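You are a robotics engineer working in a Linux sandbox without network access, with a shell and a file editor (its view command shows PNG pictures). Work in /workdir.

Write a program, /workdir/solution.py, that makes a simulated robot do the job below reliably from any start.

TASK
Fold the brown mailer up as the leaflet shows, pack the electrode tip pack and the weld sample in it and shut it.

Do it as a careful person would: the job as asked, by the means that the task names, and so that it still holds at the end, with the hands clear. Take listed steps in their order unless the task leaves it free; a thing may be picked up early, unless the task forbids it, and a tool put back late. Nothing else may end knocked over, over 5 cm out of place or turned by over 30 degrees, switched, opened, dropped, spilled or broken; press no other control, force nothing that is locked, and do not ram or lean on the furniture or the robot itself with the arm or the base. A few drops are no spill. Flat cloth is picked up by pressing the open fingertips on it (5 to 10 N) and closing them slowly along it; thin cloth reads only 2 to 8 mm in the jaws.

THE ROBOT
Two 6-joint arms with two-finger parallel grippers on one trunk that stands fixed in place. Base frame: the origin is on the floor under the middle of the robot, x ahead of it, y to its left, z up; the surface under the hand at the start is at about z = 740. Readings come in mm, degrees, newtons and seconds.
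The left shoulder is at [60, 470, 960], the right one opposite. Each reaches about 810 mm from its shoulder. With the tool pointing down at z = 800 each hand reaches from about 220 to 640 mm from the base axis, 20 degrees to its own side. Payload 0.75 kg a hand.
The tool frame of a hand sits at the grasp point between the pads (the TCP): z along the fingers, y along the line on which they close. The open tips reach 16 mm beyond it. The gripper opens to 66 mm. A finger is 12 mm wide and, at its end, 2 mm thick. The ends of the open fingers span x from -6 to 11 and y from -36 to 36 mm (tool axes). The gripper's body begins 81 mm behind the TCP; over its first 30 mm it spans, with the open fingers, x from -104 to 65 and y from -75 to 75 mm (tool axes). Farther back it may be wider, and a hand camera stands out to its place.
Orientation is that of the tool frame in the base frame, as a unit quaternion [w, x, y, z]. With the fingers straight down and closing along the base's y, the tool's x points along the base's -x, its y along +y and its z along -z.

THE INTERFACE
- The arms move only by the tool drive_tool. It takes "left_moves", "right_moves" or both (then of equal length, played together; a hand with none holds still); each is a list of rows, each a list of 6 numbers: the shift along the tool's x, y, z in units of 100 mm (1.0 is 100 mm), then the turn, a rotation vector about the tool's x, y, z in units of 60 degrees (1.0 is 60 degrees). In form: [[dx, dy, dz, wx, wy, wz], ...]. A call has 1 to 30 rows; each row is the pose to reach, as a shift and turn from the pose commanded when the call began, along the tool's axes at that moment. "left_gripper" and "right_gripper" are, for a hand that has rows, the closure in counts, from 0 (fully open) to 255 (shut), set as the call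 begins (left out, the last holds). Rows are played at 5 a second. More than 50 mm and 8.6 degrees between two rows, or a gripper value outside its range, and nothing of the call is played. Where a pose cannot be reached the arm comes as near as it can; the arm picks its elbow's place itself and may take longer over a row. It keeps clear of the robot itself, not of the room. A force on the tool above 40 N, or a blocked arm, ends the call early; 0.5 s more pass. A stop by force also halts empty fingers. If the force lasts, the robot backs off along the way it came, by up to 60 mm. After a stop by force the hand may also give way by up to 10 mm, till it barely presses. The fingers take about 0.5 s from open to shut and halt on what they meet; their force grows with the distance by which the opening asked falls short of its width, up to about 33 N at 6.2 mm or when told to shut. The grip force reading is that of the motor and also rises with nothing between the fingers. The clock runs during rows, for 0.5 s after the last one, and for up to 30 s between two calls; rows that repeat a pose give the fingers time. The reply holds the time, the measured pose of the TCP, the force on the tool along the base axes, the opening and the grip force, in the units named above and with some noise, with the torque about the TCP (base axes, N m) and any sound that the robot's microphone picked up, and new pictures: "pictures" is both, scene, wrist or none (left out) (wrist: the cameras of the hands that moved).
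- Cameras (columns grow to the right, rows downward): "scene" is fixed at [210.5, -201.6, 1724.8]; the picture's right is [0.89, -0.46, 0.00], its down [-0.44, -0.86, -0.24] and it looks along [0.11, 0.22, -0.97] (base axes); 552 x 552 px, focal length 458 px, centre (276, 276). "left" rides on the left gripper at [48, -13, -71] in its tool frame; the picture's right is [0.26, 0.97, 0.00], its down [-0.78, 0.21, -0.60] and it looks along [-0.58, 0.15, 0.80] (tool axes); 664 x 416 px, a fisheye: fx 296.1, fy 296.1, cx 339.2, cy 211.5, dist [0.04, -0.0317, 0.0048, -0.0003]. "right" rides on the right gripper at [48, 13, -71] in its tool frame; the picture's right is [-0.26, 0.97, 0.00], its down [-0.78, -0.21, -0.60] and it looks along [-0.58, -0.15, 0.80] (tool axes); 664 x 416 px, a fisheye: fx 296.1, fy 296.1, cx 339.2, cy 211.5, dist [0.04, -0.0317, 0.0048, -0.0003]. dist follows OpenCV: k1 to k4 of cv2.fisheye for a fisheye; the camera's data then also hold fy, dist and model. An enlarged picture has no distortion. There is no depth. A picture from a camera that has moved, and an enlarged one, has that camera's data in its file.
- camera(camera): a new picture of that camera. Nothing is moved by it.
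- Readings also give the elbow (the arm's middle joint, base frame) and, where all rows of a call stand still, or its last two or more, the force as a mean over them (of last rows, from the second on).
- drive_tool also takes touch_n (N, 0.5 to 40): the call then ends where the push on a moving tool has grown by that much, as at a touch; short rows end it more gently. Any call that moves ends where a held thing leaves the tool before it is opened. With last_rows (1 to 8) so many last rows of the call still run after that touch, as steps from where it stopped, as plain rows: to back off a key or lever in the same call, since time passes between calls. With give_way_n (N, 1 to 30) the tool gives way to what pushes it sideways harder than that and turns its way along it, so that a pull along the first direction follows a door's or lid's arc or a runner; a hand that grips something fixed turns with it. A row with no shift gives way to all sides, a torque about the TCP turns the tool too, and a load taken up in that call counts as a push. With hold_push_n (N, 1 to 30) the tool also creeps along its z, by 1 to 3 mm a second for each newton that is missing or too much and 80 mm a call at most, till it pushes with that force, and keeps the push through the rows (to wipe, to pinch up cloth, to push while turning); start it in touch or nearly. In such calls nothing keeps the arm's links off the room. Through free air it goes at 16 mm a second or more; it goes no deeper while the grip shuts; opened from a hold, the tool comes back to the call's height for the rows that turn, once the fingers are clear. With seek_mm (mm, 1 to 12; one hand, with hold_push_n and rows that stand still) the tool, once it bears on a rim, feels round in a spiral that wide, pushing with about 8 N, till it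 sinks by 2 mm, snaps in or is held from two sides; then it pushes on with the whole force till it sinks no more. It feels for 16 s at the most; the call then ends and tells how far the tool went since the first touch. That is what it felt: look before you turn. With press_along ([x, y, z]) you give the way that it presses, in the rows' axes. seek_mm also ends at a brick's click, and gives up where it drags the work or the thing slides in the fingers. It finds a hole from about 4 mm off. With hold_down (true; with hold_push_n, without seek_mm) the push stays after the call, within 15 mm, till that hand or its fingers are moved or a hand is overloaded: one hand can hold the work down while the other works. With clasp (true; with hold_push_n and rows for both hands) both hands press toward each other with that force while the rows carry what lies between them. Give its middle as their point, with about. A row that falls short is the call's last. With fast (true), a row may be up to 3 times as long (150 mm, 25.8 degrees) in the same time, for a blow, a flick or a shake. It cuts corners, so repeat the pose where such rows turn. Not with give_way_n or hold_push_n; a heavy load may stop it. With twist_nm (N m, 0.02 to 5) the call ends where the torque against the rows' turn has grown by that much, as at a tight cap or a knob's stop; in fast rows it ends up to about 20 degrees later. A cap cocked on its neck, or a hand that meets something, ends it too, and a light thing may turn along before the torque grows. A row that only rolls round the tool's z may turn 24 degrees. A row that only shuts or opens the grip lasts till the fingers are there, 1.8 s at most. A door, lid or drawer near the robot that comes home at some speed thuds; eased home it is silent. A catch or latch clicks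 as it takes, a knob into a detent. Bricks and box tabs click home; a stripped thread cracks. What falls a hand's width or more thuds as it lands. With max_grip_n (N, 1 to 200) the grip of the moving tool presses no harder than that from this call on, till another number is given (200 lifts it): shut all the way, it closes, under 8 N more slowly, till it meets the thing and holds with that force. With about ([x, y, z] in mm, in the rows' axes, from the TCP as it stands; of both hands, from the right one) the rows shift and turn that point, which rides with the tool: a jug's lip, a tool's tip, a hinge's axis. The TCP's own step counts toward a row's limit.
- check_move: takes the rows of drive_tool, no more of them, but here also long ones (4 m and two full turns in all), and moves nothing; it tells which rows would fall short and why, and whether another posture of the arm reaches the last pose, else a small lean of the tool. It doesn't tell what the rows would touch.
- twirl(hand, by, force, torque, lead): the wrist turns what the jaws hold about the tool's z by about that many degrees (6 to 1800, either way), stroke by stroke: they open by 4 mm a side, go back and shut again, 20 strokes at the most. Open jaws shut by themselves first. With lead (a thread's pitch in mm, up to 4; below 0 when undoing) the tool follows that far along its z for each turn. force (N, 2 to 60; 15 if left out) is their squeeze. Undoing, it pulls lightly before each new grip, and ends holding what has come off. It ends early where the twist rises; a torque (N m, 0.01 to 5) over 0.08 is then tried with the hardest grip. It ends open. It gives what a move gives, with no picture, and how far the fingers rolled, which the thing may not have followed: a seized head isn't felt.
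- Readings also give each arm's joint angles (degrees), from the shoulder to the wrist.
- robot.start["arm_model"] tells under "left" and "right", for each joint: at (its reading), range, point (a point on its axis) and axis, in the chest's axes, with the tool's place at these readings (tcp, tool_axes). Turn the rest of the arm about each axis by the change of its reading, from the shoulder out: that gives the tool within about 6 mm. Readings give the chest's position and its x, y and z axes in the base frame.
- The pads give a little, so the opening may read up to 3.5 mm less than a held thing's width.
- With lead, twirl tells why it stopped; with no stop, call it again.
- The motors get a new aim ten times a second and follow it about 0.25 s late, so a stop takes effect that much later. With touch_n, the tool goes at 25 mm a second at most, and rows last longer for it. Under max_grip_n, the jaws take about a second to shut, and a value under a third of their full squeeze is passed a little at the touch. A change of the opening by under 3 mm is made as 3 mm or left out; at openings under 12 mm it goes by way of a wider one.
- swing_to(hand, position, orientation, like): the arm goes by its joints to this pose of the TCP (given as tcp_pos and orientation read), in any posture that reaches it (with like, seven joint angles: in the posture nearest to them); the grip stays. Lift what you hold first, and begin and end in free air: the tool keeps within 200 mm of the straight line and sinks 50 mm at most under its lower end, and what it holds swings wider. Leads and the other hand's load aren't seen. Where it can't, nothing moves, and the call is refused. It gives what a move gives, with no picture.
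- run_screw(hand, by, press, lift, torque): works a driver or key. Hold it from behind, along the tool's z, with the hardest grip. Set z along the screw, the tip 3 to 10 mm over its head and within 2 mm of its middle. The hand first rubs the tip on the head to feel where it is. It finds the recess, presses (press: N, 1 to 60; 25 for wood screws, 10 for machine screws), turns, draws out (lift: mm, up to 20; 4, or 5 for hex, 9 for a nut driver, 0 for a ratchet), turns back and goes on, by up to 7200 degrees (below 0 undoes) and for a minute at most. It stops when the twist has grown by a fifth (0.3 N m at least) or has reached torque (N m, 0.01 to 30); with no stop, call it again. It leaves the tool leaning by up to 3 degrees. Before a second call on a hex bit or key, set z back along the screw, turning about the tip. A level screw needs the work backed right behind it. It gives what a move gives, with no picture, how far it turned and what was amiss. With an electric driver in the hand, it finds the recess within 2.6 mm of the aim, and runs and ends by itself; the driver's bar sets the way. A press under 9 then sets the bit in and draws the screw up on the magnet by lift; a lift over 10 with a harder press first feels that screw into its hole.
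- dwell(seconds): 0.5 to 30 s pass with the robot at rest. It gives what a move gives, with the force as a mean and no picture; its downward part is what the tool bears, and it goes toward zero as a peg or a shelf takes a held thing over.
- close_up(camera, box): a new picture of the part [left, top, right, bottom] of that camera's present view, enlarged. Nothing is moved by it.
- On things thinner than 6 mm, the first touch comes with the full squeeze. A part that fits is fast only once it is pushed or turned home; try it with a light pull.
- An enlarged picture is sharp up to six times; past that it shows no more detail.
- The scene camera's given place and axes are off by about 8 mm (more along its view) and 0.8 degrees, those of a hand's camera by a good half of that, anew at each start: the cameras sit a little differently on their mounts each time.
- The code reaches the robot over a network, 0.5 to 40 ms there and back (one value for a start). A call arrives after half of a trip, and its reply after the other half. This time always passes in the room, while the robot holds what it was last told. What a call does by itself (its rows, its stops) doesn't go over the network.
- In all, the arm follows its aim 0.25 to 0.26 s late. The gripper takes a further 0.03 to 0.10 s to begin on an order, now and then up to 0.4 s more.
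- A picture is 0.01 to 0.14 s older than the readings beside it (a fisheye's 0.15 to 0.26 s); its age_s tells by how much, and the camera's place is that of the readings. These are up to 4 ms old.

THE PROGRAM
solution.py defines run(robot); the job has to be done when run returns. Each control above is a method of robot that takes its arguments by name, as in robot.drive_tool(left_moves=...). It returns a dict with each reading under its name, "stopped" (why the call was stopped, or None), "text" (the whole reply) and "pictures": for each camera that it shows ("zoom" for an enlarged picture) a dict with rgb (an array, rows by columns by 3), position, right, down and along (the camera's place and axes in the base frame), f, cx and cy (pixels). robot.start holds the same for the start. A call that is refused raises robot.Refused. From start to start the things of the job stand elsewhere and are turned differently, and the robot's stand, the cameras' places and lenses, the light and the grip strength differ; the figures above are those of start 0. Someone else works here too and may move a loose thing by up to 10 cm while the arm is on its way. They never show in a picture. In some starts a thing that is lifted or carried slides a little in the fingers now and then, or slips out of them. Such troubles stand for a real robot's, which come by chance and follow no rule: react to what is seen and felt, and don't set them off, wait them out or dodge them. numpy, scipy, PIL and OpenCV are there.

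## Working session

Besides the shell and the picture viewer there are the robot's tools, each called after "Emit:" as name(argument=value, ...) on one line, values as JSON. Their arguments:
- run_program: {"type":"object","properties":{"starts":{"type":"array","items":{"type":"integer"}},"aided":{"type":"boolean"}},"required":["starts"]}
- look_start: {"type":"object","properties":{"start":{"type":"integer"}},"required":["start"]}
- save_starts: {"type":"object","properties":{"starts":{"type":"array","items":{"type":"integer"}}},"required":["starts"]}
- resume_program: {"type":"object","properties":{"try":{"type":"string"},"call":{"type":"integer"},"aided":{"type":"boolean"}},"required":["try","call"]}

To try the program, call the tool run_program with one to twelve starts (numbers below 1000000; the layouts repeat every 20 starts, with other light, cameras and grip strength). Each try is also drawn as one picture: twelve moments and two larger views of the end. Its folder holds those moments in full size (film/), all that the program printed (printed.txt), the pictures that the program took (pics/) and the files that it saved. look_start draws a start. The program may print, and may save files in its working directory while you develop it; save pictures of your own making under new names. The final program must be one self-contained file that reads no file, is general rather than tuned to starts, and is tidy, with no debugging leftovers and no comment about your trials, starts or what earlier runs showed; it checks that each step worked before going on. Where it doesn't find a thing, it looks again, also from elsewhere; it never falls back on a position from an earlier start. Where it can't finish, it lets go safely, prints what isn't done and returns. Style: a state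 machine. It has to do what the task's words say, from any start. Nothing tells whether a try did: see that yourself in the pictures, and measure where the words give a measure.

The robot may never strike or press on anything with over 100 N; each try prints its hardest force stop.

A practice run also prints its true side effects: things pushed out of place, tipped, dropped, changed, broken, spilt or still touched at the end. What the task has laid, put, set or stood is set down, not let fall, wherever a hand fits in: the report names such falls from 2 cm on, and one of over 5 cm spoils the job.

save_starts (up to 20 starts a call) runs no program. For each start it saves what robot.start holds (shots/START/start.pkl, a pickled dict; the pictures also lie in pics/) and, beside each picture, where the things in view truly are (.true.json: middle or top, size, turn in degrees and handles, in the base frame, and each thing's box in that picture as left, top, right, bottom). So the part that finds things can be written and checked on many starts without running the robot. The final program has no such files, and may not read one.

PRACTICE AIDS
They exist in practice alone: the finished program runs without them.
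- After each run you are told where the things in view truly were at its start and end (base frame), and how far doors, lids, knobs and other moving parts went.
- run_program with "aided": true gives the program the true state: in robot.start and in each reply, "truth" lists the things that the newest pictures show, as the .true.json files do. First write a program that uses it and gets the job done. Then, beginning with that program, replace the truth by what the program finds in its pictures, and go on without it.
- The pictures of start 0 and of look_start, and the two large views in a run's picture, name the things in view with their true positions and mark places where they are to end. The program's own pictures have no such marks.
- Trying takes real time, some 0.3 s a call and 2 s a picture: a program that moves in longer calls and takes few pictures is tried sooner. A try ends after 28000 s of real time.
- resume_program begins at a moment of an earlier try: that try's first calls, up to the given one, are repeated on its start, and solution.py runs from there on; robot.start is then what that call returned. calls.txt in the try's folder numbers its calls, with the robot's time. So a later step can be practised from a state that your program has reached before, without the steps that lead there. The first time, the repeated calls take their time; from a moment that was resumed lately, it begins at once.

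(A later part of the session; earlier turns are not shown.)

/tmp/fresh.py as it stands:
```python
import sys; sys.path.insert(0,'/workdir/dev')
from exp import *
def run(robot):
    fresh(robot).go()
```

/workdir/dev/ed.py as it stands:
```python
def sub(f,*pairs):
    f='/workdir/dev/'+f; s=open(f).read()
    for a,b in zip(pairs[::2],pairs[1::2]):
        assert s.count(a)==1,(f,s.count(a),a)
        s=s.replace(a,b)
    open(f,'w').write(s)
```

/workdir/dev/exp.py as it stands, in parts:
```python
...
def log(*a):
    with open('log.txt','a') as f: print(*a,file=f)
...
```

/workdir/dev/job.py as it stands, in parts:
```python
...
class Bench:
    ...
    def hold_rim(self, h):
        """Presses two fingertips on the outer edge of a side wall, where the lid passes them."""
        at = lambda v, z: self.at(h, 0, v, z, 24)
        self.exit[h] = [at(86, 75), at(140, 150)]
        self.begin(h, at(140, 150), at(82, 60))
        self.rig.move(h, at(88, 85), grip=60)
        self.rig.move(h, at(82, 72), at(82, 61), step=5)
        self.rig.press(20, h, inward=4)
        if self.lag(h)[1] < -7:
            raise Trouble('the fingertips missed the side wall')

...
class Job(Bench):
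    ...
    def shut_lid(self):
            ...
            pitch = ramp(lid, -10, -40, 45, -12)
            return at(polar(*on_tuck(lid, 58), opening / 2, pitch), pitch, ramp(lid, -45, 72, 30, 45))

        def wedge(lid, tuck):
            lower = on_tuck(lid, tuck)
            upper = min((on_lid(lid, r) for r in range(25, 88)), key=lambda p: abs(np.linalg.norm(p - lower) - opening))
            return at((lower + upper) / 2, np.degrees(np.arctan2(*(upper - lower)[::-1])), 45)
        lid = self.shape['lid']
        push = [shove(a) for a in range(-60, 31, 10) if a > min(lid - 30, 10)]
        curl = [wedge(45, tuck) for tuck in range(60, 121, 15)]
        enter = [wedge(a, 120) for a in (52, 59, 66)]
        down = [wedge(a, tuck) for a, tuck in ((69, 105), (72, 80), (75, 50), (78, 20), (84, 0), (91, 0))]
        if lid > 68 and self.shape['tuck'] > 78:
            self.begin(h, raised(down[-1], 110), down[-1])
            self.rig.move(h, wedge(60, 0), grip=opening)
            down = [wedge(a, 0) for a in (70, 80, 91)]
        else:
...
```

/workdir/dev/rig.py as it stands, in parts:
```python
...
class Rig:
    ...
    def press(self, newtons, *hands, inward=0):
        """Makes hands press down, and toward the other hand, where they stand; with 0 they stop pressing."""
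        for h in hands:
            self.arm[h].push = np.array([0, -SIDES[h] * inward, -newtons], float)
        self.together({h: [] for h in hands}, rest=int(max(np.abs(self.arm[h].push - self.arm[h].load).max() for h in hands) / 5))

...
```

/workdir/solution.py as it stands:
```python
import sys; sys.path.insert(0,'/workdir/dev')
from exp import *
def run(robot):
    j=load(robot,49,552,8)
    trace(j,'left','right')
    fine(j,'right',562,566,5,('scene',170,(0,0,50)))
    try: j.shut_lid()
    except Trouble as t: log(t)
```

Emit:
resume_program(try="049_start8", call=552, aided=true)

```text
start 8: the program ran to its end; ended at 827 s after 43 calls; force stops 0; side effects: none; picture: runs/052_start8/film.png
truly, at the start (base frame, mm): brown mailer middle [381.0, 1.0, 741.0], turned -121.0 degrees; electrode tip pack middle [359.0, -276.0, 748.0], turned -173.0 degrees; brown mailer inside top [384.0, -1.0, 743.0], turned -121.0 degrees; weld sample middle [481.0, 359.0, 748.0], turned 69.0 degrees; brown mailer left front ear middle [369.0, 125.0, 741.0], turned to -0.0 degrees (shut 90.0, open 0.0); brown mailer left wall top middle [456.0, 125.0, 741.0], turned to -0.0 degrees (shut 90.0, open 0.0); brown mailer left outer wall middle [439.0, 97.0, 741.0], turned to -0.0 degrees (shut 90.0, open 0.0); brown mailer left inner wall middle [472.0, 151.0, 741.0], turned to -0.0 degrees (shut 90.0, open 0.0); brown mailer front wall middle [316.0, 40.0, 741.0], turned to 0.0 degrees (shut 90.0, open 0.0); brown mailer right wall top middle [305.0, -123.0, 741.0], turned to -0.0 degrees (shut 90.0, open 0.0); brown mailer right outer wall middle [322.0, -96.0, 741.0], turned to -0.0 degrees (shut 90.0, open 0.0); brown mailer right inner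 wall middle [289.0, -150.0, 741.0], turned to -0.0 degrees (shut 90.0, open 0.0); brown mailer left back ear middle [496.0, 48.0, 741.0], turned to 0.0 degrees (shut 90.0, open 0.0); brown mailer right back ear middle [392.0, -123.0, 741.0], turned to 0.0 degrees (shut 90.0, open 0.0); brown mailer right front ear middle [266.0, -46.0, 741.0], turned to -0.0 degrees (shut 90.0, open 0.0); brown mailer right lid wing middle [460.0, -156.0, 741.0], turned to 0.0 degrees (shut 90.0, open 0.0)
truly, at the end (base frame, mm): brown mailer middle [381.0, 8.0, 741.0], turned -86.0 degrees; electrode tip pack middle [381.0, 8.0, 751.0], turned -86.0 degrees; brown mailer inside top [385.0, 8.0, 743.0], turned -86.0 degrees; weld sample middle [380.0, 7.0, 767.0], turned 94.0 degrees; brown mailer left wall top middle [376.0, 88.0, 800.0], turned to 82.1 degrees (shut 90.0, open 0.0); brown mailer right wall top middle [387.0, -72.0, 800.0], turned to 79.0 degrees (shut 90.0, open 0.0); brown mailer lid middle [382.0, 8.0, 797.0], turned to 91.5 degrees (shut 90.0, open 0.0); brown mailer left outer wall middle [376.0, 91.0, 771.0], turned to 89.6 degrees (shut 90.0, open 0.0); brown mailer left lid wing middle [378.0, 78.0, 777.0], turned to 95.0 degrees (shut 90.0, open 0.0); brown mailer left inner wall middle [376.0, 84.0, 772.0], turned to 97.1 degrees (shut 90.0, open 0.0); brown mailer left front ear middle [349.0, 86.0, 769.0], turned to 89.4 degrees (shut 90.0, open 0.0); brown mailer right lid wing middle [388.0, -62.0, 777.0], turned to 93.8 degrees (shut 90.0, open 0.0); brown mailer right front ear middle [360.0, -74.0, 769.0], turned to 89.4 degrees (shut 90.0, open 0.0); brown mailer right inner wall middle [386.0, -68.0, 773.0], turned to 100.2 degrees (shut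 90.0, open 0.0); brown mailer front wall middle [334.0, 5.0, 770.0], turned to 89.2 degrees (shut 90.0, open 0.0); brown mailer tuck flap middle [337.0, 5.0, 770.0], turned to 88.0 degrees (shut 90.0, open 0.0)
truly, parts that move: brown mailer left front ear turns from 90 (shut) to 0 (open) degrees: -0 at the start, -0 to 90.1 on the way, 89.4 at the end; brown mailer left wall top turns from 90 (shut) to 0 (open) degrees: -0 at the start, -0 to 82.1 on the way, 82.1 at the end; brown mailer left outer wall turns from 90 (shut) to 0 (open) degrees: -0 at the start, -0 to 90.4 on the way, 89.6 at the end; brown mailer left inner wall turns from 90 (shut) to 0 (open) degrees: -0 at the start, -0 to 97.3 on the way, 97.1 at the end; brown mailer front wall turns from 90 (shut) to 0 (open) degrees: 0 at the start, 0 to 89.4 on the way, 89.2 at the end; brown mailer right wall top turns from 90 (shut) to 0 (open) degrees: -0 at the start, -0 to 79 on the way, 79 at the end; brown mailer right outer wall turns from 90 (shut) to 0 (open) degrees: -0 at the start, -0 to 89.6 on the way, 89.6 at the end; brown mailer right inner wall turns from 90 (shut) to 0 (open) degrees: -0 at the start, -0 to 100.2 on the way, 100.2 at the end
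```

```bash
cd /workdir; cat runs/052_start8/log.txt | sed -E 's/ (bear|fear|inner|outer|top|wing)[LR]=[-0-9]+//g' | cut -c1-130 | head -70
```

```text
554 l [ 0 87 86] e[ 0 -1  1] F[-8  8  2] o60 r [   6 -122  228] e[ 1 -2  6] F[-8 -7 -3] o66
555 l [-1 81 61] e[-1 -1  0] F[-1  3  8] o60 r [   6 -122  228] e[ 1 -1  6] F[-7 -6 -1] o66
556 l [-1 80 61] e[-1 -2  0] F[-2  2 20] o60 r [   6 -122  228] e[ 1 -1  6] F[-5 -6 -2] o66
   see[559] 2 (384,7,-87) err [0.4 0. ] -0.5/82/97
561 l [-1 80 61] e[-1 -2  0] F[-2  1 22] o60 r [ 145 -100  117] e[ 0  0 -4] F[-18  -7   4] o44
562 l [-1 80 61] e[-1 -2  0] F[-2  2 23] o60 r [141 -55 117] e[  0   0 -10] F[22  9 -8] o44
[563] 562.0 back=89 front=89 lid=-37 tuck=50
564 l [-1 80 61] e[-1 -2  0] F[-2  4 23] o60 r [101 -54 142] e[ 0 -1 -8] F[15  8 -5] o44
[565] 562.5 back=90 front=89 lid=-23 tuck=50
566 l [-1 80 61] e[-1 -3  0] F[-2  3 22] o60 r [ 58 -49 151] e[ 2 -2 -5] F[16  8 -4] o44
[567] 562.10 back=91 front=89 tuck=50
568 l [-1 80 61] e[-1 -3  0] F[-2  3 22] o60 r [ 14 -43 143] e[ 1 -1 -2] F[14  9 -2] o44
[569] 562.15 back=91 front=89 lid=25 tuck=50
570 l [-1 80 61] e[-1 -3  0] F[-2  4 22] o60 r [ -1 -41 136] e[ 0 -1  0] F[12  9 -2] o44
[571] 562.20 back=91 front=89 lid=32 tuck=54
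572 l [-1 80 61] e[-1 -3  0] F[-1  3 23] o60 r [-19 -39 117] e[0 1 1] F[11  8 -1] o44
[573] 563.0 lid=44 tuck=63
574 l [-1 80 61] e[-1 -2  0] F[-2  1 21] o60 r [-11 -38 104] e[-3  2  2] F[-12 -10   6] o45
[575] 563.5 lid=47 tuck=98
576 l [-1 80 61] e[-1 -2  0] F[-1  3 20] o60 r [ -3 -38 100] e[-2  2  2] F[-14 -10   6] o45
[577] 563.10 lid=47 tuck=115
578 l [-1 80 61] e[-1 -3  0] F[-1  2 22] o60 r [-12 -37  85] e[-1  3  4] F[ 7  7 -2] o45
[579] 564.0 lid=61 tuck=117
580 l [-1 80 61] e[-1 -3  0] F[ 0  2 22] o60 r [-14 -37  81] e[-2  3  4] F[ 8  8 -3] o45
[581] 564.5 lid=64 tuck=116
582 l [-1 79 61] e[-1 -3  0] F[-3  1 22] o60 r [-27 -40  82] e[4 0 6] F[ 8  7 -5] o45
[583] 565.0 lid=64 tuck=106
584 l [-1 80 61] e[-1 -3  0] F[-2  2 22] o60 r [-40 -39  83] e[4 1 3] F[-8 -6  5] o45
[585] 565.5 lid=75 tuck=102
586 l [-1 79 61] e[-1 -3  0] F[-1  2 21] o60 r [-43 -39  68] e[3 1 5] F[ 8  6 -2] o45
[587] 565.10 lid=88 tuck=92
588 l [-1 79 61] e[-1 -3  0] F[-1  2 22] o60 r [-46 -41  63] e[ 1 -1  0] F[ 2  2 10] o46
[589] 566.0 front=89 tuck=88
591 l [-1 79 60] e[-1 -3 -1] F[-2  2 22] o60 r [-46 -40  64] e[0 0 0] F[-5 -7  4] o45
592 l [-1 79 60] e[-1 -3 -1] F[-2  1 22] o60 r [-45 -39  83] e[1 1 0] F[-2 -2 -6] o45
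593 l [-1 79 60] e[-1 -3 -1] F[-1  2 22] o60 r [-46 -40 175] e[0 0 2] F[-1 -2 -7] o45
594 l [ 0 85 59] e[ 0  3 -2] F[ 5 -3 -5] o60 r [-46 -40 176] e[0 0 3] F[-1  0 -7] o45
595 l [  1 140 150] e[1 0 0] F[10 -8 -3] o60 r [-46 -39 177] e[0 1 4] F[ 0  1 -6] o45
```

View /workdir/view/a.png

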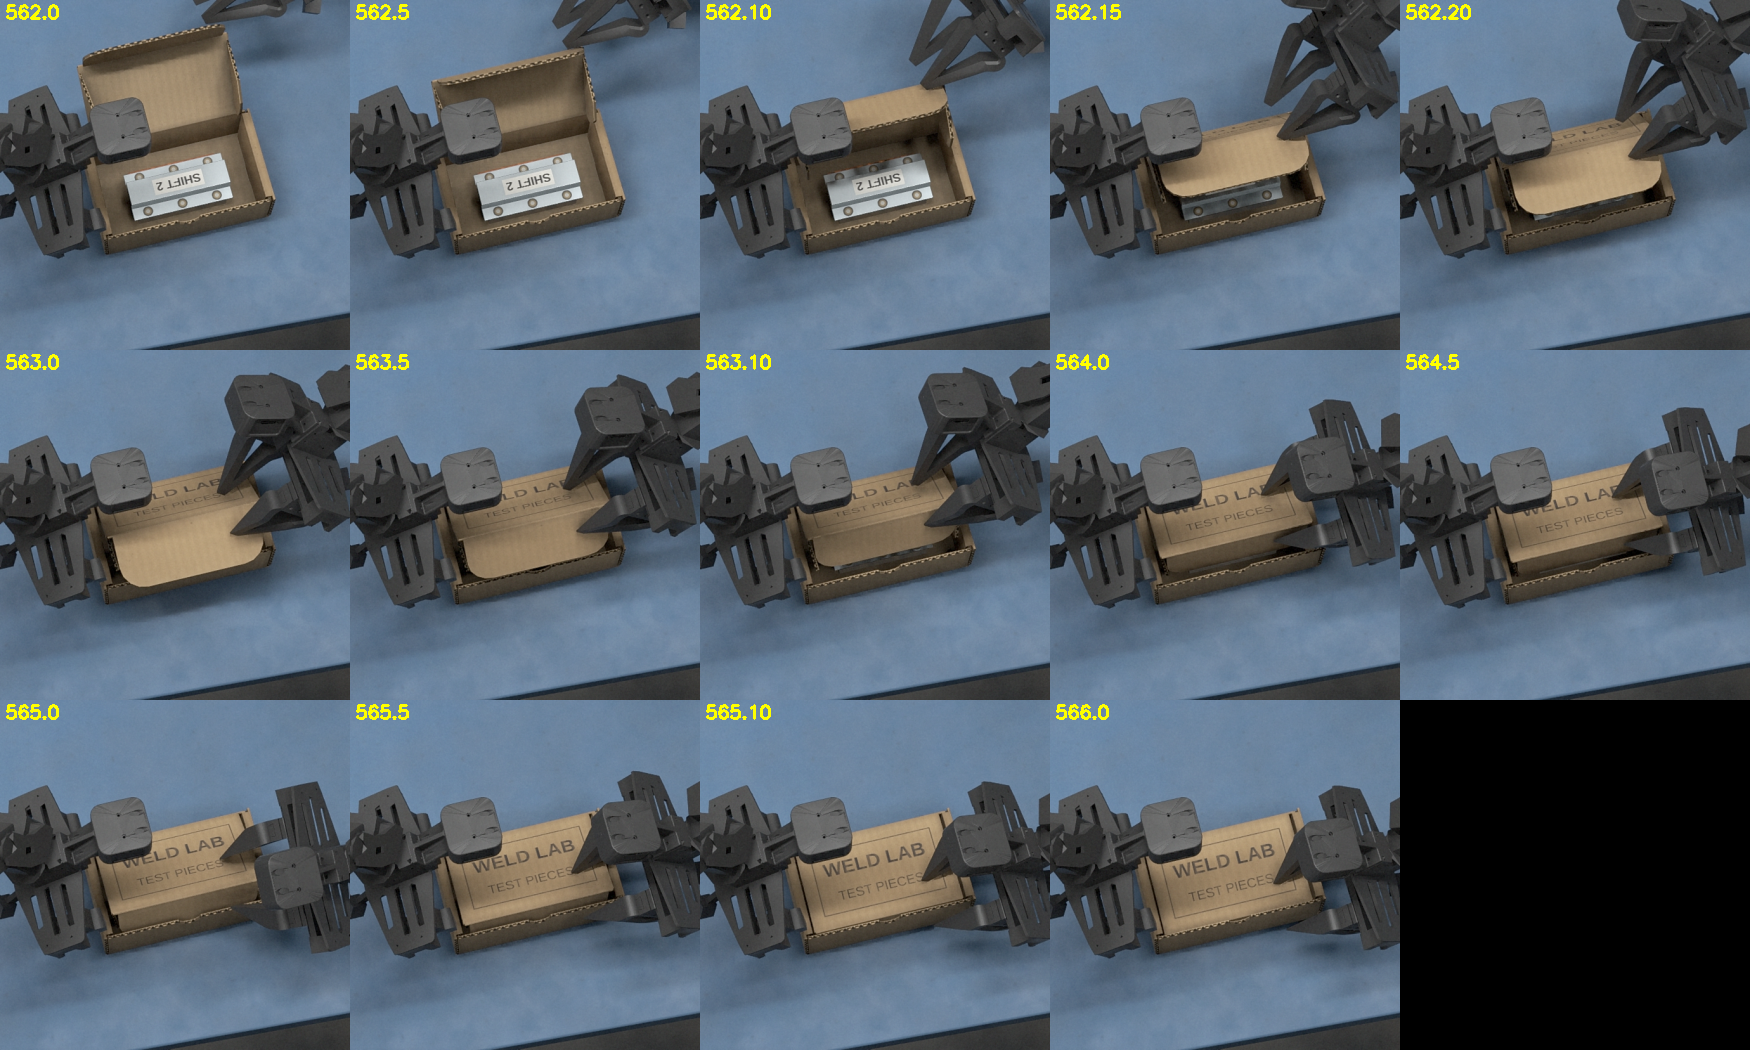

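```bash
cd /workdir; python3 - <<'E'
import sys; sys.path.insert(0,'dev')
from ed import sub
sub('job.py',"if a > min(lid - 30, 10)]","if a > min(lid - 22, 10)]","self.rig.press(20, h, inward=4)","self.rig.press(20, h, inward=2)")
E
cp /tmp/fresh.py solution.py; cat > /tmp/lg.sh <<'E'
# compact view of logs: lg.sh run start...
r=$(printf %03d $1); shift
for s in "$@"; do echo "== $s"; grep -v -e '^   flat' -e '^   hold' -e 'stops so' /workdir/runs/${r}_start$s/log.txt | sed -E 's/ the / /g; s/ +/ /g; s/\[ /[/g; s/ \]/]/g' | cut -c1-170 | awk '/^\[/{printf "\n"} {printf "%s",$0}' ; echo; done
E
```

```text
(no output)
```

Emit:
run_program(starts=[21,24,30,33], aided=true)

```text
start 21: the program ran to its end; ended at 796 s after 522 calls; force stops 0; side effects: none; picture: runs/053_start21/film.png
truly, at the start (base frame, mm): brown mailer middle [335.0, -42.0, 741.0], turned -93.0 degrees; electrode tip pack middle [312.0, -290.0, 748.0], turned -22.0 degrees; brown mailer inside top [339.0, -42.0, 743.0], turned -93.0 degrees; weld sample middle [484.0, 195.0, 748.0], turned 118.0 degrees; brown mailer left outer wall middle [340.0, 71.0, 741.0], turned to -0.0 degrees (shut 90.0, open 0.0); brown mailer left wall top middle [342.0, 103.0, 741.0], turned to -0.0 degrees (shut 90.0, open 0.0); brown mailer left back ear middle [414.0, 55.0, 741.0], turned to 0.0 degrees (shut 90.0, open 0.0); brown mailer left inner wall middle [343.0, 134.0, 741.0], turned to -0.0 degrees (shut 90.0, open 0.0); brown mailer left front ear middle [266.0, 61.0, 741.0], turned to -0.0 degrees (shut 90.0, open 0.0); brown mailer back wall middle [411.0, -45.0, 741.0], turned to -0.0 degrees (shut 90.0, open 0.0); brown mailer front wall middle [260.0, -38.0,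 741.0], turned to 0.0 degrees (shut 90.0, open 0.0); brown mailer left lid wing middle [488.0, 44.0, 741.0], turned to 0.0 degrees (shut 90.0, open 0.0); brown mailer lid middle [484.0, -49.0, 741.0], turned to -0.0 degrees (shut 90.0, open 0.0); brown mailer right back ear middle [404.0, -145.0, 741.0], turned to 0.0 degrees (shut 90.0, open 0.0); brown mailer right outer wall middle [330.0, -154.0, 741.0], turned to -0.0 degrees (shut 90.0, open 0.0); brown mailer right front ear middle [257.0, -138.0, 741.0], turned to -0.0 degrees (shut 90.0, open 0.0)
truly, at the end (base frame, mm): brown mailer middle [396.0, 7.0, 741.0], turned -89.0 degrees; brown mailer left wall top middle [395.0, 87.0, 800.0], turned to 82.5 degrees (shut 90.0, open 0.0); brown mailer right wall top middle [398.0, -73.0, 800.0], turned to 78.5 degrees (shut 90.0, open 0.0); brown mailer left outer wall middle [395.0, 90.0, 771.0], turned to 89.6 degrees (shut 90.0, open 0.0); brown mailer left inner wall middle [395.0, 83.0, 772.0], turned to 96.7 degrees (shut 90.0, open 0.0); brown mailer left lid wing middle [397.0, 77.0, 777.0], turned to 93.9 degrees (shut 90.0, open 0.0); brown mailer right outer wall middle [398.0, -77.0, 771.0], turned to 89.6 degrees (shut 90.0, open 0.0); brown mailer right inner wall middle [398.0, -70.0, 773.0], turned to 100.7 degrees (shut 90.0, open 0.0); brown mailer right lid wing middle [399.0, -64.0, 777.0], turned to 94.0 degrees (shut 90.0, open 0.0); brown mailer lid middle [397.0, 7.0, 797.0], turned to 91.5 degrees (shut 90.0, open 0.0); brown mailer front wall middle [349.0, 6.0, 770.0], turned to 89.2 degrees (shut 90.0, open 0.0); brown mailer tuck flap middle [352.0, 6.0, 770.0], turned to 88.0 degrees (shut 90.0, open 0.0); brown mailer back wall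 middle [442.0, 8.0, 771.0], turned to 91.2 degrees (shut 90.0, open 0.0)
truly, parts that move: brown mailer left outer wall turns from 90 (shut) to 0 (open) degrees: -0 at the start, -0 to 90.6 on the way, 89.6 at the end; brown mailer left wall top turns from 90 (shut) to 0 (open) degrees: -0 at the start, -0 to 99.1 on the way, 82.5 at the end; brown mailer left back ear turns from 90 (shut) to 0 (open) degrees: 0 at the start, -14.5 to 172 on the way, 90 at the end; brown mailer left inner wall turns from 90 (shut) to 0 (open) degrees: -0 at the start, -0.2 to 109.9 on the way, 96.7 at the end; brown mailer left front ear turns from 90 (shut) to 0 (open) degrees: -0 at the start, -8.8 to 172 on the way, 89.9 at the end; brown mailer back wall turns from 90 (shut) to 0 (open) degrees: -0 at the start, -0 to 143.2 on the way, 91.2 at the end; brown mailer front wall turns from 90 (shut) to 0 (open) degrees: 0 at the start, -0.4 to 139 on the way, 89.2 at the end; brown mailer left lid wing turns from 90 (shut) to 0 (open) degrees: 0 at the start, 0 to 172 on the way, 93.9 at the end
done: the mailer is folded, packed and shut
runs:

start 24: the program ran to its end; ended at 974 s after 673 calls; force stops 0; side effects: none; picture: runs/053_start24/film.png
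truly, at the start (base frame, mm): brown mailer middle [433.0, 127.0, 741.0], turned -34.0 degrees; electrode tip pack middle [250.0, -223.0, 748.0], turned -62.0 degrees; brown mailer inside top [435.0, 130.0, 743.0], turned -34.0 degrees; weld sample middle [353.0, 367.0, 748.0], turned 144.0 degrees; brown mailer front wall middle [391.0, 65.0, 741.0], turned to 0.0 degrees (shut 90.0, open 0.0); brown mailer right front ear middle [474.0, 10.0, 741.0], turned to -0.0 degrees (shut 90.0, open 0.0); brown mailer left lid wing middle [440.0, 303.0, 741.0], turned to 0.0 degrees (shut 90.0, open 0.0); brown mailer left front ear middle [309.0, 122.0, 741.0], turned to -0.0 degrees (shut 90.0, open 0.0); brown mailer left back ear middle [392.0, 244.0, 741.0], turned to 0.0 degrees (shut 90.0, open 0.0); brown mailer right outer wall middle [526.0, 64.0, 741.0], turned to -0.0 degrees (shut 90.0, open 0.0); brown mailer lid middle [517.0, 251.0, 741.0], turned to -0.0 degrees (shut 90.0, open 0.0); brown mailer tuck flap middle [556.0, 309.0, 741.0], turned to -0.0 degrees (shut 90.0, open 0.0); brown mailer right wall top middle [553.0, 46.0, 741.0], turned to -0.0 degrees (shut 90.0, open 0.0); brown mailer back wall middle [476.0, 190.0, 741.0], turned to -0.0 degrees (shut 90.0, open 0.0); brown mailer left wall top middle [313.0, 208.0, 741.0], turned to -0.0 degrees (shut 90.0, open 0.0); brown mailer right inner wall middle [579.0, 28.0, 741.0], turned to -0.0 degrees (shut 90.0, open 0.0)
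truly, at the end (base frame, mm): brown mailer middle [395.0, 15.0, 741.0], turned -82.0 degrees; electrode tip pack middle [396.0, 17.0, 751.0], turned -81.0 degrees; brown mailer inside top [399.0, 16.0, 743.0], turned -82.0 degrees; weld sample middle [397.0, 17.0, 767.0], turned 99.0 degrees; brown mailer left lid wing middle [442.0, 93.0, 848.0], turned to 95.3 degrees (shut 90.0, open 0.0); brown mailer left wall top middle [384.0, 95.0, 800.0], turned to 82.1 degrees (shut 90.0, open 0.0); brown mailer left outer wall middle [383.0, 98.0, 771.0], turned to 89.6 degrees (shut 90.0, open 0.0); brown mailer left inner wall middle [384.0, 91.0, 772.0], turned to 97.1 degrees (shut 90.0, open 0.0); brown mailer right wall top middle [407.0, -64.0, 800.0], turned to 80.3 degrees (shut 90.0, open 0.0); brown mailer right front ear middle [380.0, -68.0, 769.0], turned to 89.4 degrees (shut 90.0, open 0.0); brown mailer right outer wall middle [407.0, -68.0, 771.0], turned to 89.6 degrees (shut 90.0, open 0.0); brown mailer right lid wing middle [462.0, -46.0, 848.0], turned to 95.2 degrees (shut 90.0, open 0.0); brown mailer right inner wall middle [406.0, -61.0, 772.0], turned to 98.9 degrees (shut 90.0, open 0.0); brown mailer right back ear middle [433.0, -60.0, 769.0], turned to 89.4 degrees (shut 90.0, open 0.0); brown mailer tuck flap middle [489.0, 29.0, 896.0], turned to 49.6 degrees (shut 90.0, open 0.0); brown mailer lid middle [468.0, 26.0, 836.0], turned to -35.9 degrees (shut 90.0, open 0.0)
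truly, parts that move: brown mailer front wall turns from 90 (shut) to 0 (open) degrees: 0 at the start, -0.4 to 141.1 on the way, 89.5 at the end; brown mailer right front ear turns from 90 (shut) to 0 (open) degrees: -0 at the start, -13 to 172 on the way, 89.4 at the end; brown mailer left lid wing turns from 90 (shut) to 0 (open) degrees: 0 at the start, 0 to 172 on the way, 95.3 at the end; brown mailer left front ear turns from 90 (shut) to 0 (open) degrees: -0 at the start, -13 to 172 on the way, 89.4 at the end; brown mailer left back ear turns from 90 (shut) to 0 (open) degrees: 0 at the start, -26.4 to 172 on the way, 89.4 at the end; brown mailer right outer wall turns from 90 (shut) to 0 (open) degrees: -0 at the start, -0.3 to 90.6 on the way, 89.6 at the end; brown mailer lid turns from 90 (shut) to 0 (open) degrees: -0 at the start, -71.2 to 11.7 on the way, -35.9 at the end; brown mailer tuck flap turns from 90 (shut) to 0 (open) degrees: -0 at the start, -0.1 to 93.5 on the way, 49.6 at the end
trying to shut the lid: the right hand cannot follow the way from [ 542. -145.  912.]
trying to shut the lid: the right hand cannot follow the way from [ 542. -144.  912.]
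trying to shut the lid: the right hand cannot follow the way from [ 543. -143.  912.]
trying to shut the lid: the right hand cannot follow the way from [ 543. -143.  912.]
not done: could not shut the lid, nor do what comes after it
runs: turn the blank sideways=2; raise the front wall=2; fold the left ears=3; shut the lid=4;

start 30: the program ran to its end; ended at 794 s after 522 calls; force stops 0; side effects: none; picture: runs/053_start30/film.png
truly, at the start (base frame, mm): brown mailer middle [340.0, -81.0, 741.0], turned -173.0 degrees; electrode tip pack middle [325.0, -380.0, 748.0], turned 165.0 degrees; brown mailer inside top [340.0, -85.0, 743.0], turned -173.0 degrees; weld sample middle [327.0, 190.0, 748.0], turned -128.0 degrees; brown mailer front wall middle [330.0, -6.0, 741.0], turned to 0.0 degrees (shut 90.0, open 0.0); brown mailer left front ear middle [430.0, 5.0, 741.0], turned to -0.0 degrees (shut 90.0, open 0.0); brown mailer right front ear middle [231.0, -20.0, 741.0], turned to -0.0 degrees (shut 90.0, open 0.0); brown mailer left outer wall middle [451.0, -67.0, 741.0], turned to -0.0 degrees (shut 90.0, open 0.0); brown mailer left wall top middle [484.0, -63.0, 741.0], turned to -0.0 degrees (shut 90.0, open 0.0); brown mailer right outer wall middle [228.0, -95.0, 741.0], turned to -0.0 degrees (shut 90.0, open 0.0); brown mailer back wall middle [349.0, -156.0, 741.0], turned to -0.0 degrees (shut 90.0, open 0.0); brown mailer left inner wall middle [515.0, -59.0, 741.0], turned to -0.0 degrees (shut 90.0, open 0.0); brown mailer left back ear middle [448.0, -142.0, 741.0], turned to 0.0 degrees (shut 90.0, open 0.0); brown mailer right wall top middle [196.0, -99.0, 741.0], turned to -0.0 degrees (shut 90.0, open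 0.0); brown mailer right back ear middle [250.0, -167.0, 741.0], turned to 0.0 degrees (shut 90.0, open 0.0); brown mailer right inner wall middle [165.0, -103.0, 741.0], turned to -0.0 degrees (shut 90.0, open 0.0)
truly, at the end (base frame, mm): brown mailer right wall top middle [390.0, -83.0, 800.0], turned to 80.2 degrees (shut 90.0, open 0.0); brown mailer left wall top middle [391.0, 77.0, 800.0], turned to 84.9 degrees (shut 90.0, open 0.0); brown mailer right outer wall middle [390.0, -87.0, 771.0], turned to 89.6 degrees (shut 90.0, open 0.0); brown mailer right inner wall middle [390.0, -79.0, 772.0], turned to 99.0 degrees (shut 90.0, open 0.0); brown mailer left outer wall middle [391.0, 80.0, 771.0], turned to 89.5 degrees (shut 90.0, open 0.0); brown mailer left inner wall middle [391.0, 73.0, 772.0], turned to 94.4 degrees (shut 90.0, open 0.0); brown mailer left lid wing middle [393.0, 67.0, 777.0], turned to 95.0 degrees (shut 90.0, open 0.0); brown mailer lid middle [391.0, -3.0, 797.0], turned to 91.5 degrees (shut 90.0, open 0.0); brown mailer front wall middle [343.0, -3.0, 770.0], turned to 89.2 degrees (shut 90.0, open 0.0); brown mailer tuck flap middle [346.0, -3.0, 770.0], turned to 88.0 degrees (shut 90.0, open 0.0); brown mailer back wall middle [436.0, -3.0, 771.0], turned to 91.2 degrees (shut 90.0, open 0.0)
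truly, parts that move: brown mailer front wall turns from 90 (shut) to 0 (open) degrees: 0 at the start, -0.1 to 139.5 on the way, 89.2 at the end; brown mailer left front ear turns from 90 (shut) to 0 (open) degrees: -0 at the start, -9.8 to 172 on the way, 89.4 at the end; brown mailer right front ear turns from 90 (shut) to 0 (open) degrees: -0 at the start, -9.8 to 172 on the way, 89.4 at the end; brown mailer left outer wall turns from 90 (shut) to 0 (open) degrees: -0 at the start, -0.2 to 90.6 on the way, 89.5 at the end; brown mailer left wall top turns from 90 (shut) to 0 (open) degrees: -0 at the start, -0 to 99.2 on the way, 84.9 at the end; brown mailer right outer wall turns from 90 (shut) to 0 (open) degrees: -0 at the start, -0 to 90.6 on the way, 89.6 at the end; brown mailer back wall turns from 90 (shut) to 0 (open) degrees: -0 at the start, -0 to 145.7 on the way, 91.2 at the end; brown mailer left inner wall turns from 90 (shut) to 0 (open) degrees: -0 at the start, -0 to 110 on the way, 94.4 at the end
done: the mailer is folded, packed and shut
runs:

start 33: the program ran to its end; ended at 952 s after 612 calls; force stops 0; side effects: none; picture: runs/053_start33/film.png
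truly, at the start (base frame, mm): brown mailer middle [366.0, 210.0, 741.0], turned -146.0 degrees; electrode tip pack middle [414.0, -87.0, 748.0], turned -7.0 degrees; brown mailer inside top [368.0, 207.0, 743.0], turned -146.0 degrees; weld sample middle [418.0, 428.0, 748.0], turned -150.0 degrees; brown mailer right back ear middle [324.0, 93.0, 741.0], turned to 0.0 degrees (shut 90.0, open 0.0); brown mailer right lid wing middle [372.0, 35.0, 741.0], turned to 0.0 degrees (shut 90.0, open 0.0); brown mailer right inner wall middle [220.0, 111.0, 741.0], turned to -0.0 degrees (shut 90.0, open 0.0); brown mailer right wall top middle [246.0, 129.0, 741.0], turned to -0.0 degrees (shut 90.0, open 0.0); brown mailer right outer wall middle [272.0, 147.0, 741.0], turned to -0.0 degrees (shut 90.0, open 0.0); brown mailer front wall middle [324.0, 272.0, 741.0], turned to 0.0 degrees (shut 90.0, open 0.0); brown mailer left front ear middle [407.0, 327.0, 741.0], turned to -0.0 degrees (shut 90.0, open 0.0); brown mailer back wall middle [408.0, 148.0, 741.0], turned to -0.0 degrees (shut 90.0, open 0.0); brown mailer lid middle [449.0, 86.0, 741.0], turned to -0.0 degrees (shut 90.0, open 0.0); brown mailer right front ear middle [241.0, 215.0, 741.0], turned to -0.0 degrees (shut 90.0, open 0.0); brown mailer left outer wall middle [459.0, 273.0, 741.0], turned to -0.0 degrees (shut 90.0, open 0.0); brown mailer tuck flap middle [489.0, 28.0, 741.0], turned to -0.0 degrees (shut 90.0, open 0.0)
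truly, at the end (base frame, mm): brown mailer middle [383.0, 0.0, 741.0], turned -87.0 degrees; brown mailer right wall top middle [387.0, -80.0, 800.0], turned to 80.7 degrees (shut 90.0, open 0.0); brown mailer left wall top middle [379.0, 80.0, 800.0], turned to 81.0 degrees (shut 90.0, open 0.0); brown mailer right outer wall middle [388.0, -83.0, 771.0], turned to 89.6 degrees (shut 90.0, open 0.0); brown mailer left outer wall middle [379.0, 84.0, 771.0], turned to 89.6 degrees (shut 90.0, open 0.0); brown mailer right inner wall middle [387.0, -76.0, 772.0], turned to 98.5 degrees (shut 90.0, open 0.0); brown mailer right lid wing middle [389.0, -70.0, 777.0], turned to 95.1 degrees (shut 90.0, open 0.0); brown mailer left inner wall middle [379.0, 77.0, 772.0], turned to 98.2 degrees (shut 90.0, open 0.0); brown mailer left lid wing middle [381.0, 71.0, 777.0], turned to 93.8 degrees (shut 90.0, open 0.0); brown mailer lid middle [383.0, 0.0, 797.0], turned to 91.5 degrees (shut 90.0, open 0.0); brown mailer front wall middle [336.0, -2.0, 770.0], turned to 89.2 degrees (shut 90.0, open 0.0); brown mailer tuck flap middle [339.0, -2.0, 770.0], turned to 88.0 degrees (shut 90.0, open 0.0); brown mailer back wall middle [429.0, 3.0, 771.0], turned to 91.2 degrees (shut 90.0, open 0.0)
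truly, parts that move: brown mailer right back ear turns from 90 (shut) to 0 (open) degrees: 0 at the start, -20.4 to 172 on the way, 89.4 at the end; brown mailer right lid wing turns from 90 (shut) to 0 (open) degrees: 0 at the start, 0 to 172 on the way, 95.1 at the end; brown mailer right inner wall turns from 90 (shut) to 0 (open) degrees: -0 at the start, -0.5 to 111 on the way, 98.5 at the end; brown mailer right wall top turns from 90 (shut) to 0 (open) degrees: -0 at the start, -1.2 to 88.5 on the way, 80.7 at the end; brown mailer right outer wall turns from 90 (shut) to 0 (open) degrees: -0 at the start, -0.2 to 90.6 on the way, 89.6 at the end; brown mailer front wall turns from 90 (shut) to 0 (open) degrees: 0 at the start, -0.3 to 141.5 on the way, 89.2 at the end; brown mailer left front ear turns from 90 (shut) to 0 (open) degrees: -0 at the start, -13.9 to 172 on the way, 89.9 at the end; brown mailer back wall turns from 90 (shut) to 0 (open) degrees: -0 at the start, -0 to 145.2 on the way, 91.2 at the end
done: the mailer is folded, packed and shut
runs: raise the front wall=3;
```

```bash
bash /tmp/lg.sh 53 21 24 30 33 | cut -c1-330 | head -120
```

```text
== 21

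[0 0s] calibrate camerasgauge (335,-43,-93) [-0.1 0.4] [0.6 0.4 -0.6 -1.2 0.3 0.4] [-0.5 0.3 -0.2 0.2 1.1 2.4]
[63 76s] put weld sample aside survey elec (313,-291,157) err [2.6 0.1] -1 weld (483,194,119) err [-1.9 1.1] 1 pick weld 1 o23.5 [-1.9 -1.4]
[87 103s] put electrode tip pack aside pick elec 1 o49.3 [-0.2 -1.1] see[104] 3 (334,-43,-93) err [-0.3 -0.] -0.0
[104 124s] turn blank sideways see[122] 3 (360,-51,-8) err [-1. -0.5] 0.0
[122 151s] raise front wall see[129] 2 (360,-52,-8) err [-0.2 0.2] 0.0 see[168] 3 (358,-43,-7) err [-0.2 0.] -0.2 base=6 front=82/82 back=7/6
[168 233s] raise back wall see[175] 2 (359,-43,-7) err [-0.1 -0.3] 0.3 back=7/6 see[198] 3 (348,-80,7) err [-0.2 -0.2] 0.1 base=-0 back=83/84
[198 304s] turn front to robot see[215] 3 (381,2,-91) err [-0.8 -0.1] 0.0
[215 330s] fold left ears see[223] 2 (381,-2,-91) err [-0.2 -0.7] 0.0 see[247] 3 (382,0,-91) err [-0.5 0.4] -0.1 fearL=96/94 bearL=100/94
[247 379s] fold right ears see[255] 2 (384,1,-91) err [-0.8 0.6] -0.1 see[279] 3 (383,2,-91) err [-0.5 0.4] -0.0 fearR=96/94 bearR=94/94
[279 428s] lock right side wall see[287] 2 (384,4,-91) err [-0.4 0.] -0.1 ? 309 heard: click see[324] 3 (388,-1,-89) err [-0.2 0.2] 0.1 outerR=90/90 topR=83/80 innerR=97/99
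[324 498s] lock left side wall see[332] 2 (390,-2,-89) err [-0.3 -0.4] 0.2 ? 354 heard: click see[369] 3 (392,2,-89) err [-0.4 -0.1] -0.1 outerL=90/90 topL=85/82 innerL=97/98
[369 569s] fold left wing see[377] 2 (391,-2,-89) err [-0.5 -0.7] -0.2 see[395] 3 (393,1,-90) err [0.1 -0.3] 0.4 wingL=93/94
[395 606s] fold right wing see[403] 2 (393,2,-90) err [-0.5 0.6] 0.3 see[421] 3 (393,5,-90) err [-0.8 -0.4] 0.4 wingR=94/94
[421 642s] fold tuck flap see[429] 2 (391,8,-90) err [-0.8 0.5] -0.2 see[449] 3 (395,5,-89) err [-0.2 0.5] -0.2 lid=-38/-39 tuck=50/51
[449 678s] pack electrode tip pack pick elec 1 o49.6 [0.5 0.5] see[470] 3 (395,6,-89) err [-0.1 -0.3] -0.1 wingR=94/94 wingL=95/94
[470 710s] pack weld sample pick weld 1 o23.5 [-0.7 -2.3] see[491] 3 (395,6,-89) err [-0. -0.2] -0.1 wingR=94/94 wingL=95/94
[491 743s] shut lid see[498] 2 (395,6,-89) err [0.2 0.2] -0.1 see[520] 3 (396,6,-89) err [-0.2 0.3] 0.1 lid=91/92 tuck=88/88
== 24

[0 0s] calibrate camerasgauge (435,123,-34) [1.4 -2.] [0.2 0.2 -0.4 0.4 -0.2 -5.3] [1. 0.5 -0.2 -4. -0. 3.1]
[63 72s] put weld sample aside survey elec (252,-228,116) err [1.4 -2.1] -2 weld (354,365,145) err [-2.3 1.6] 1 pick weld 1 o23.5 [-1.1 0.3]
[87 97s] put electrode tip pack aside pick elec 1 o49.5 [0.2 1.9] see[104] 3 (435,123,-34) err [-0.2 -0.3] -0.0
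[104 118s] turn blank sideways see[122] 3 (376,-26,-13) err [-0.3 -0.5] 0.1
[122 144s] turn blank sideways see[139] 3 (359,-55,0) err [-0.2 -0.4] 0.0
[139 164s] raise front wall see[146] 2 (361,-57,0) err [-0.6 -0.2] -0.1 see[185] 3 (358,-54,1) err [-0.8 -0.2] -0.1 base=2 front=-0/0 back=3/2
[185 245s] raise front wall see[192] 2 (360,-57,1) err [-1.1 -0.3] -0.1 see[231] 3 (360,-52,1) err [-0.9 -0.7] 0.1 base=7 front=84/84 back=7/7
[231 327s] raise back wall see[238] 2 (360,-52,1) err [-1.1 0.2] -0.0 back=8/7 see[261] 3 (357,-70,7) err [-0.1 0.] -0.0 base=0 back=86/88 bearL=1/-12
[261 397s] turn front to robot see[278] 3 (379,1,-90) err [-0.2 -0.4] 0.1
[278 424s] fold left ears see[286] 2 (378,-2,-89) err [-0.2 0.1] 0.1 see[310] 3 (380,-1,-89) err [-0.8 -0.] 0.2 fearL=97/94 bearL=9/9
[310 472s] fold left ears see[318] 2 (380,-4,-88) err [0.1 -0.1] -0.1 see[337] 3 (382,-1,-88) err [-0.8 0.4] 0.1 fearL=100/94 bearL=10/11
[337 508s] fold left ears see[345] 2 (381,-3,-88) err [-0.1 0.4] 0.0 see[364] 3 (381,0,-88) err [-0.4 -0.2] 0.1 fearL=97/94 bearL=95/94
[364 543s] fold right ears see[372] 2 (382,5,-87) err [-0.3 0.5] -0.0 see[396] 3 (384,1,-87) err [-0.3 -0.4] -0.0 fearR=97/95 bearR=95/94
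[396 592s] lock right side wall see[404] 2 (387,2,-86) err [-0.2 0.8] 0.3 ? 425 heard: click see[440] 3 (387,3,-86) err [-0.6 -0.4] -0.0 outerR=89/90 topR=83/81 innerR=97/98
[440 659s] lock left side wall see[448] 2 (388,4,-85) err [-0.5 0.6] 0.0 ? 470 heard: click see[485] 3 (391,7,-84) err [-0.7 -0.2] -0.1 outerL=90/90 topL=83/80 innerL=97/99
[485 729s] fold left wing see[493] 2 (390,7,-84) err [-0.5 0.2] -0.3 see[511] 3 (391,7,-84) err [-0.3 0.6] -0.1 wingL=95/95
[511 766s] fold right wing see[519] 2 (392,12,-84) err [-0.3 1.1] 0.2 see[537] 3 (394,11,-84) err [-0.8 0.3] 0.6 wingR=95/95
[537 802s] fold tuck flap see[545] 2 (394,14,-83) err [-0.1 0.7] -0.1 see[565] 3 (397,13,-83) err [-0.6 0.1] 0.6 lid=-37/-38 tuck=49/50
[565 837s] pack electrode tip pack pick elec 1 o49.5 [1.8 -1.2] see[586] 3 (396,11,-82) err [-0.4 -0.1] -0.2 wingR=95/95 wingL=95/95
[586 869s] pack weld sample pick weld 1 o23.5 [-0.9 -0.5] see[607] 3 (396,12,-82) err [-0.3 0.] -0.2 wingR=95/95 wingL=95/95
[607 902s] shut lid see[614] 2 (397,12,-83) err [0. 0.6] -0.4 TROUBLE 614 right hand cannot follow way from [542. -145. 912.] see[623] 3 (396,12,-82) err [-0.1 0.2] 0.0 lid=-35/-36 tuck=49/50
[623 918s] shut lid see[630] 2 (397,12,-82) err [0.1 0.7] -0.0 TROUBLE 630 right hand cannot follow way from [542. -144. 912.] see[639] 3 (396,12,-82) err [-0.1 0.3] 0.2 lid=-35/-36 tuck=49/50
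[639 935s] shut lid see[646] 2 (397,12,-82) err [0.1 0.8] 0.2 TROUBLE 646 right hand cannot follow way from [543. -143. 912.] see[655] 3 (396,12,-82) err [-0.1 0.3] 0.3 lid=-35/-36 tuck=49/50
[655 952s] shut lid see[662] 2 (397,12,-82) err [0.3 0.7] 0.2 TROUBLE 662 right hand cannot follow way from [543. -143. 912.] see[671] 3 (396,12,-82) err [-0. 0.2] 0.3 lid=-35/-36 tuck=49/50
== 30

[0 0s] calibrate camerasgauge (342,-81,-173) [2.1 0.8] [0.7 0.1 0.1 -1.6 -1.5 -0.1] [-0.6 -0. 0.2 1.4 -0.6 0.8]
[65 77s] put weld sample aside survey elec (328,-383,164) err [1.8 -2.8] -1 weld (329,190,52) err [-0.3 0.5] 0 pick weld 1 o23.5 [-0.3 1.7]
[89 105s] put electrode tip pack aside pick elec 1 o49.6 [-2.2 1.2] see[106] 3 (342,-81,-173) err [0.1 0.2] 0.0
[106 126s] turn blank sideways see[123] 3 (355,47,179) err [-0.2 0.2] 0.0
[123 149s] raise front wall see[130] 2 (356,48,179) err [-0.1 0.4] 0.1 see[169] 3 (353,42,179) err [-0.3 0.9] 0.3 base=6 front=83/83 back=6/6
[169 230s] raise back wall see[176] 2 (353,42,179) err [-0.6 0.2] 0.0 back=6/6 see[200] 3 (348,63,171) err [0.1 0.] 0.1 base=-0 back=86/86
[200 305s] turn front to robot see[217] 3 (380,-1,-90) err [0.6 -0.4] -0.0
[217 331s] fold left ears see[225] 2 (380,-5,-90) err [0. 0.1] -0.2 see[249] 3 (381,-3,-91) err [0.4 -0.] -0.2 fearL=96/95 bearL=96/94
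[249 380s] fold right ears see[257] 2 (382,-1,-91) err [0.3 -0.5] -0.2 see[281] 3 (385,-2,-90) err [0.7 0.1] -0.2 fearR=96/94 bearR=96/95
[281 430s] lock right side wall see[289] 2 (387,1,-90) err [0.7 -0.5] -0.3 ? 310 heard: click see[325] 3 (388,1,-89) err [0.5 -0.4] -0.2 outerR=90/90 topR=82/81 innerR=97/98
[325 498s] lock left side wall see[333] 2 (389,1,-89) err [-0.3 -0.3] -0.9 ? 354 heard: click see[369] 3 (390,-1,-90) err [0.6 0.7] -0.0 outerL=89/90 topL=83/86 innerL=97/94
[369 568s] fold left wing see[377] 2 (390,-5,-90) err [-0.4 0.5] -0.1 see[395] 3 (390,-3,-90) err [0. 0.3] -0.2 wingL=94/95
[395 605s] fold right wing see[403] 2 (390,-0,-90) err [-0.8 0.] -0.2 see[421] 3 (391,-2,-90) err [0.3 0.2] -0.2 wingR=94/94
[421 641s] fold tuck flap see[429] 2 (391,1,-90) err [-0.4 0.2] -0.2 see[449] 3 (392,-1,-91) err [-0. -0.2] -0.5 lid=-38/-39 tuck=50/51
[449 676s] pack electrode tip pack pick elec 1 o49.6 [-0.6 -1.4] see[470] 3 (393,-2,-91) err [0.6 0.] -0.6 wingR=94/94 wingL=95/95
[470 709s] pack weld sample pick weld 1 o23.5 [1.3 0.9] see[491] 3 (393,-2,-91) err [0.6 -0.] -0.6 wingR=94/94 wingL=95/95
[491 740s] shut lid see[498] 2 (393,-2,-91) err [0.7 -0.1] 0.4 see[520] 3 (393,-3,-91) err [0.8 0.3] 0.4 lid=87/92 tuck=88/88
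== 33

[0 0s] calibrate camerasgauge (372,209,-146) [5.6 0.] [-1.4 0. 0. 4.2 -2. 2.] [-1.5 0.1 -0.2 2.7 0.4 -2.2]
[65 76s] put weld sample aside survey elec (420,-87,173) err [0.7 1.4] 0 weld (424,427,26) err [-0.8 -0.1] -4 pick weld 1 o23.4 [0.5 -0.1]
[89 103s] put electrode tip pack aside pick elec 1 o49.5 [-2.1 0.1] see[106] 3 (372,209,-146) err [0.2 0.2] 0.0
[106 126s] turn blank sideways see[123] 3 (362,71,-176) err [0.5 0.3] -0.1
[123 150s] raise front wall see[130] 2 (360,70,-176) err [0.5 0.3] -0.1 see[169] 3 (357,67,-176) err [0.5 0.3] -0.0 base=-0 front=0/0 back=-0/0
[169 232s] raise front wall see[176] 2 (358,68,-176) err [1.1 -0.] -0.1 see[215] 3 (355,65,-176) err [0.9 0.3] 0.3 base=2 front=0/0 back=1/2
[215 313s] raise front wall see[222] 2 (355,65,-176) err [0.4 0.4] 0.3 see[261] 3 (354,63,-176) err [0.9 0.5] 0.1 base=7 front=85/84 back=6/7
[261 396s] raise back wall see[268] 2 (354,63,-176) err [0.8 0.9] -0.2 back=7/7 see[291] 3 (347,83,176) err [-0.6 0.3] -0.0 base=0 back=86/86
[291 466s] turn front to robot see[307] 3 (379,2,-90) err [0.6 0.1] 0.1
[307 491s] fold left ears see[315] 2 (380,-2,-90) err [-0. 0.] -0.0 see[339] 3 (381,0,-90) err [0. 0.3] -0.1 fearL=97/94 bearL=101/94
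[339 539s] fold right ears see[347] 2 (382,6,-90) err [0.6 -0.1] -0.1 see[371] 3 (381,4,-89) err [0.7 0.5] -0.1 fearR=98/94 bearR=98/94
[371 588s] lock right side wall see[379] 2 (384,5,-89) err [0.5 0.5] -0.0 ? 400 heard: click see[415] 3 (384,7,-88) err [0.2 -0.2] -0.0 outerR=91/90 topR=84/82 innerR=97/98
[415 656s] lock left side wall see[423] 2 (385,6,-87) err [0.3 0.3] -0.2 ? 444 heard: click see[459] 3 (385,5,-88) err [0.3 -0.2] 0.0 outerL=91/90 topL=46/80 innerL=64/99
[459 724s] fold left wing see[467] 2 (388,5,-88) err [0.7 -0.4] 0.1 topL=46/80 innerL=64/99 see[485] 3 (387,2,-88) err [0.1 -0.4] 0.2 wingL=92/94 topL=48/80 innerL=64/99
[485 761s] fold right wing see[493] 2 (386,2,-88) err [0.2 -0.5] -0.0 topL=48/80 innerL=64/99 see[511] 3 (388,0,-88) err [-0. 0.1] -0.6 wingR=96/95 topL=48/80 innerL=64/99
[511 798s] fold tuck flap see[519] 2 (386,5,-88) err [0.4 0.1] -0.4 topL=48/80 innerL=64/99 see[539] 3 (388,1,-87) err [0.3 0.6] -0.3 lid=-38/-39 tuck=51/51 topL=49/80 innerL=64/99
[539 833s] pack electrode tip pack pick elec 1 o49.5 [-3.2 2.9] see[560] 3 (388,-0,-87) err [-0.1 -0.3] -0.0 wingR=96/95 wingL=96/94 topL=50/81 innerL=64/98
[560 866s] pack weld sample pick weld 1 o23.4 [-0.9 -1.1] see[581] 3 (388,-0,-87) err [-0.1 -0.4] -0.0 wingR=96/95 wingL=96/94 topL=50/81 innerL=64/98
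[581 898s] shut lid see[588] 2 (388,-1,-87) err [-0.1 -0.8] -0.1 topL=49/81 innerL=64/98 see[610] 3 (389,-1,-87) err [-0. 0.5] -0.0 lid=89/92 tuck=88/88 topL=49/81 innerL=64/98
```

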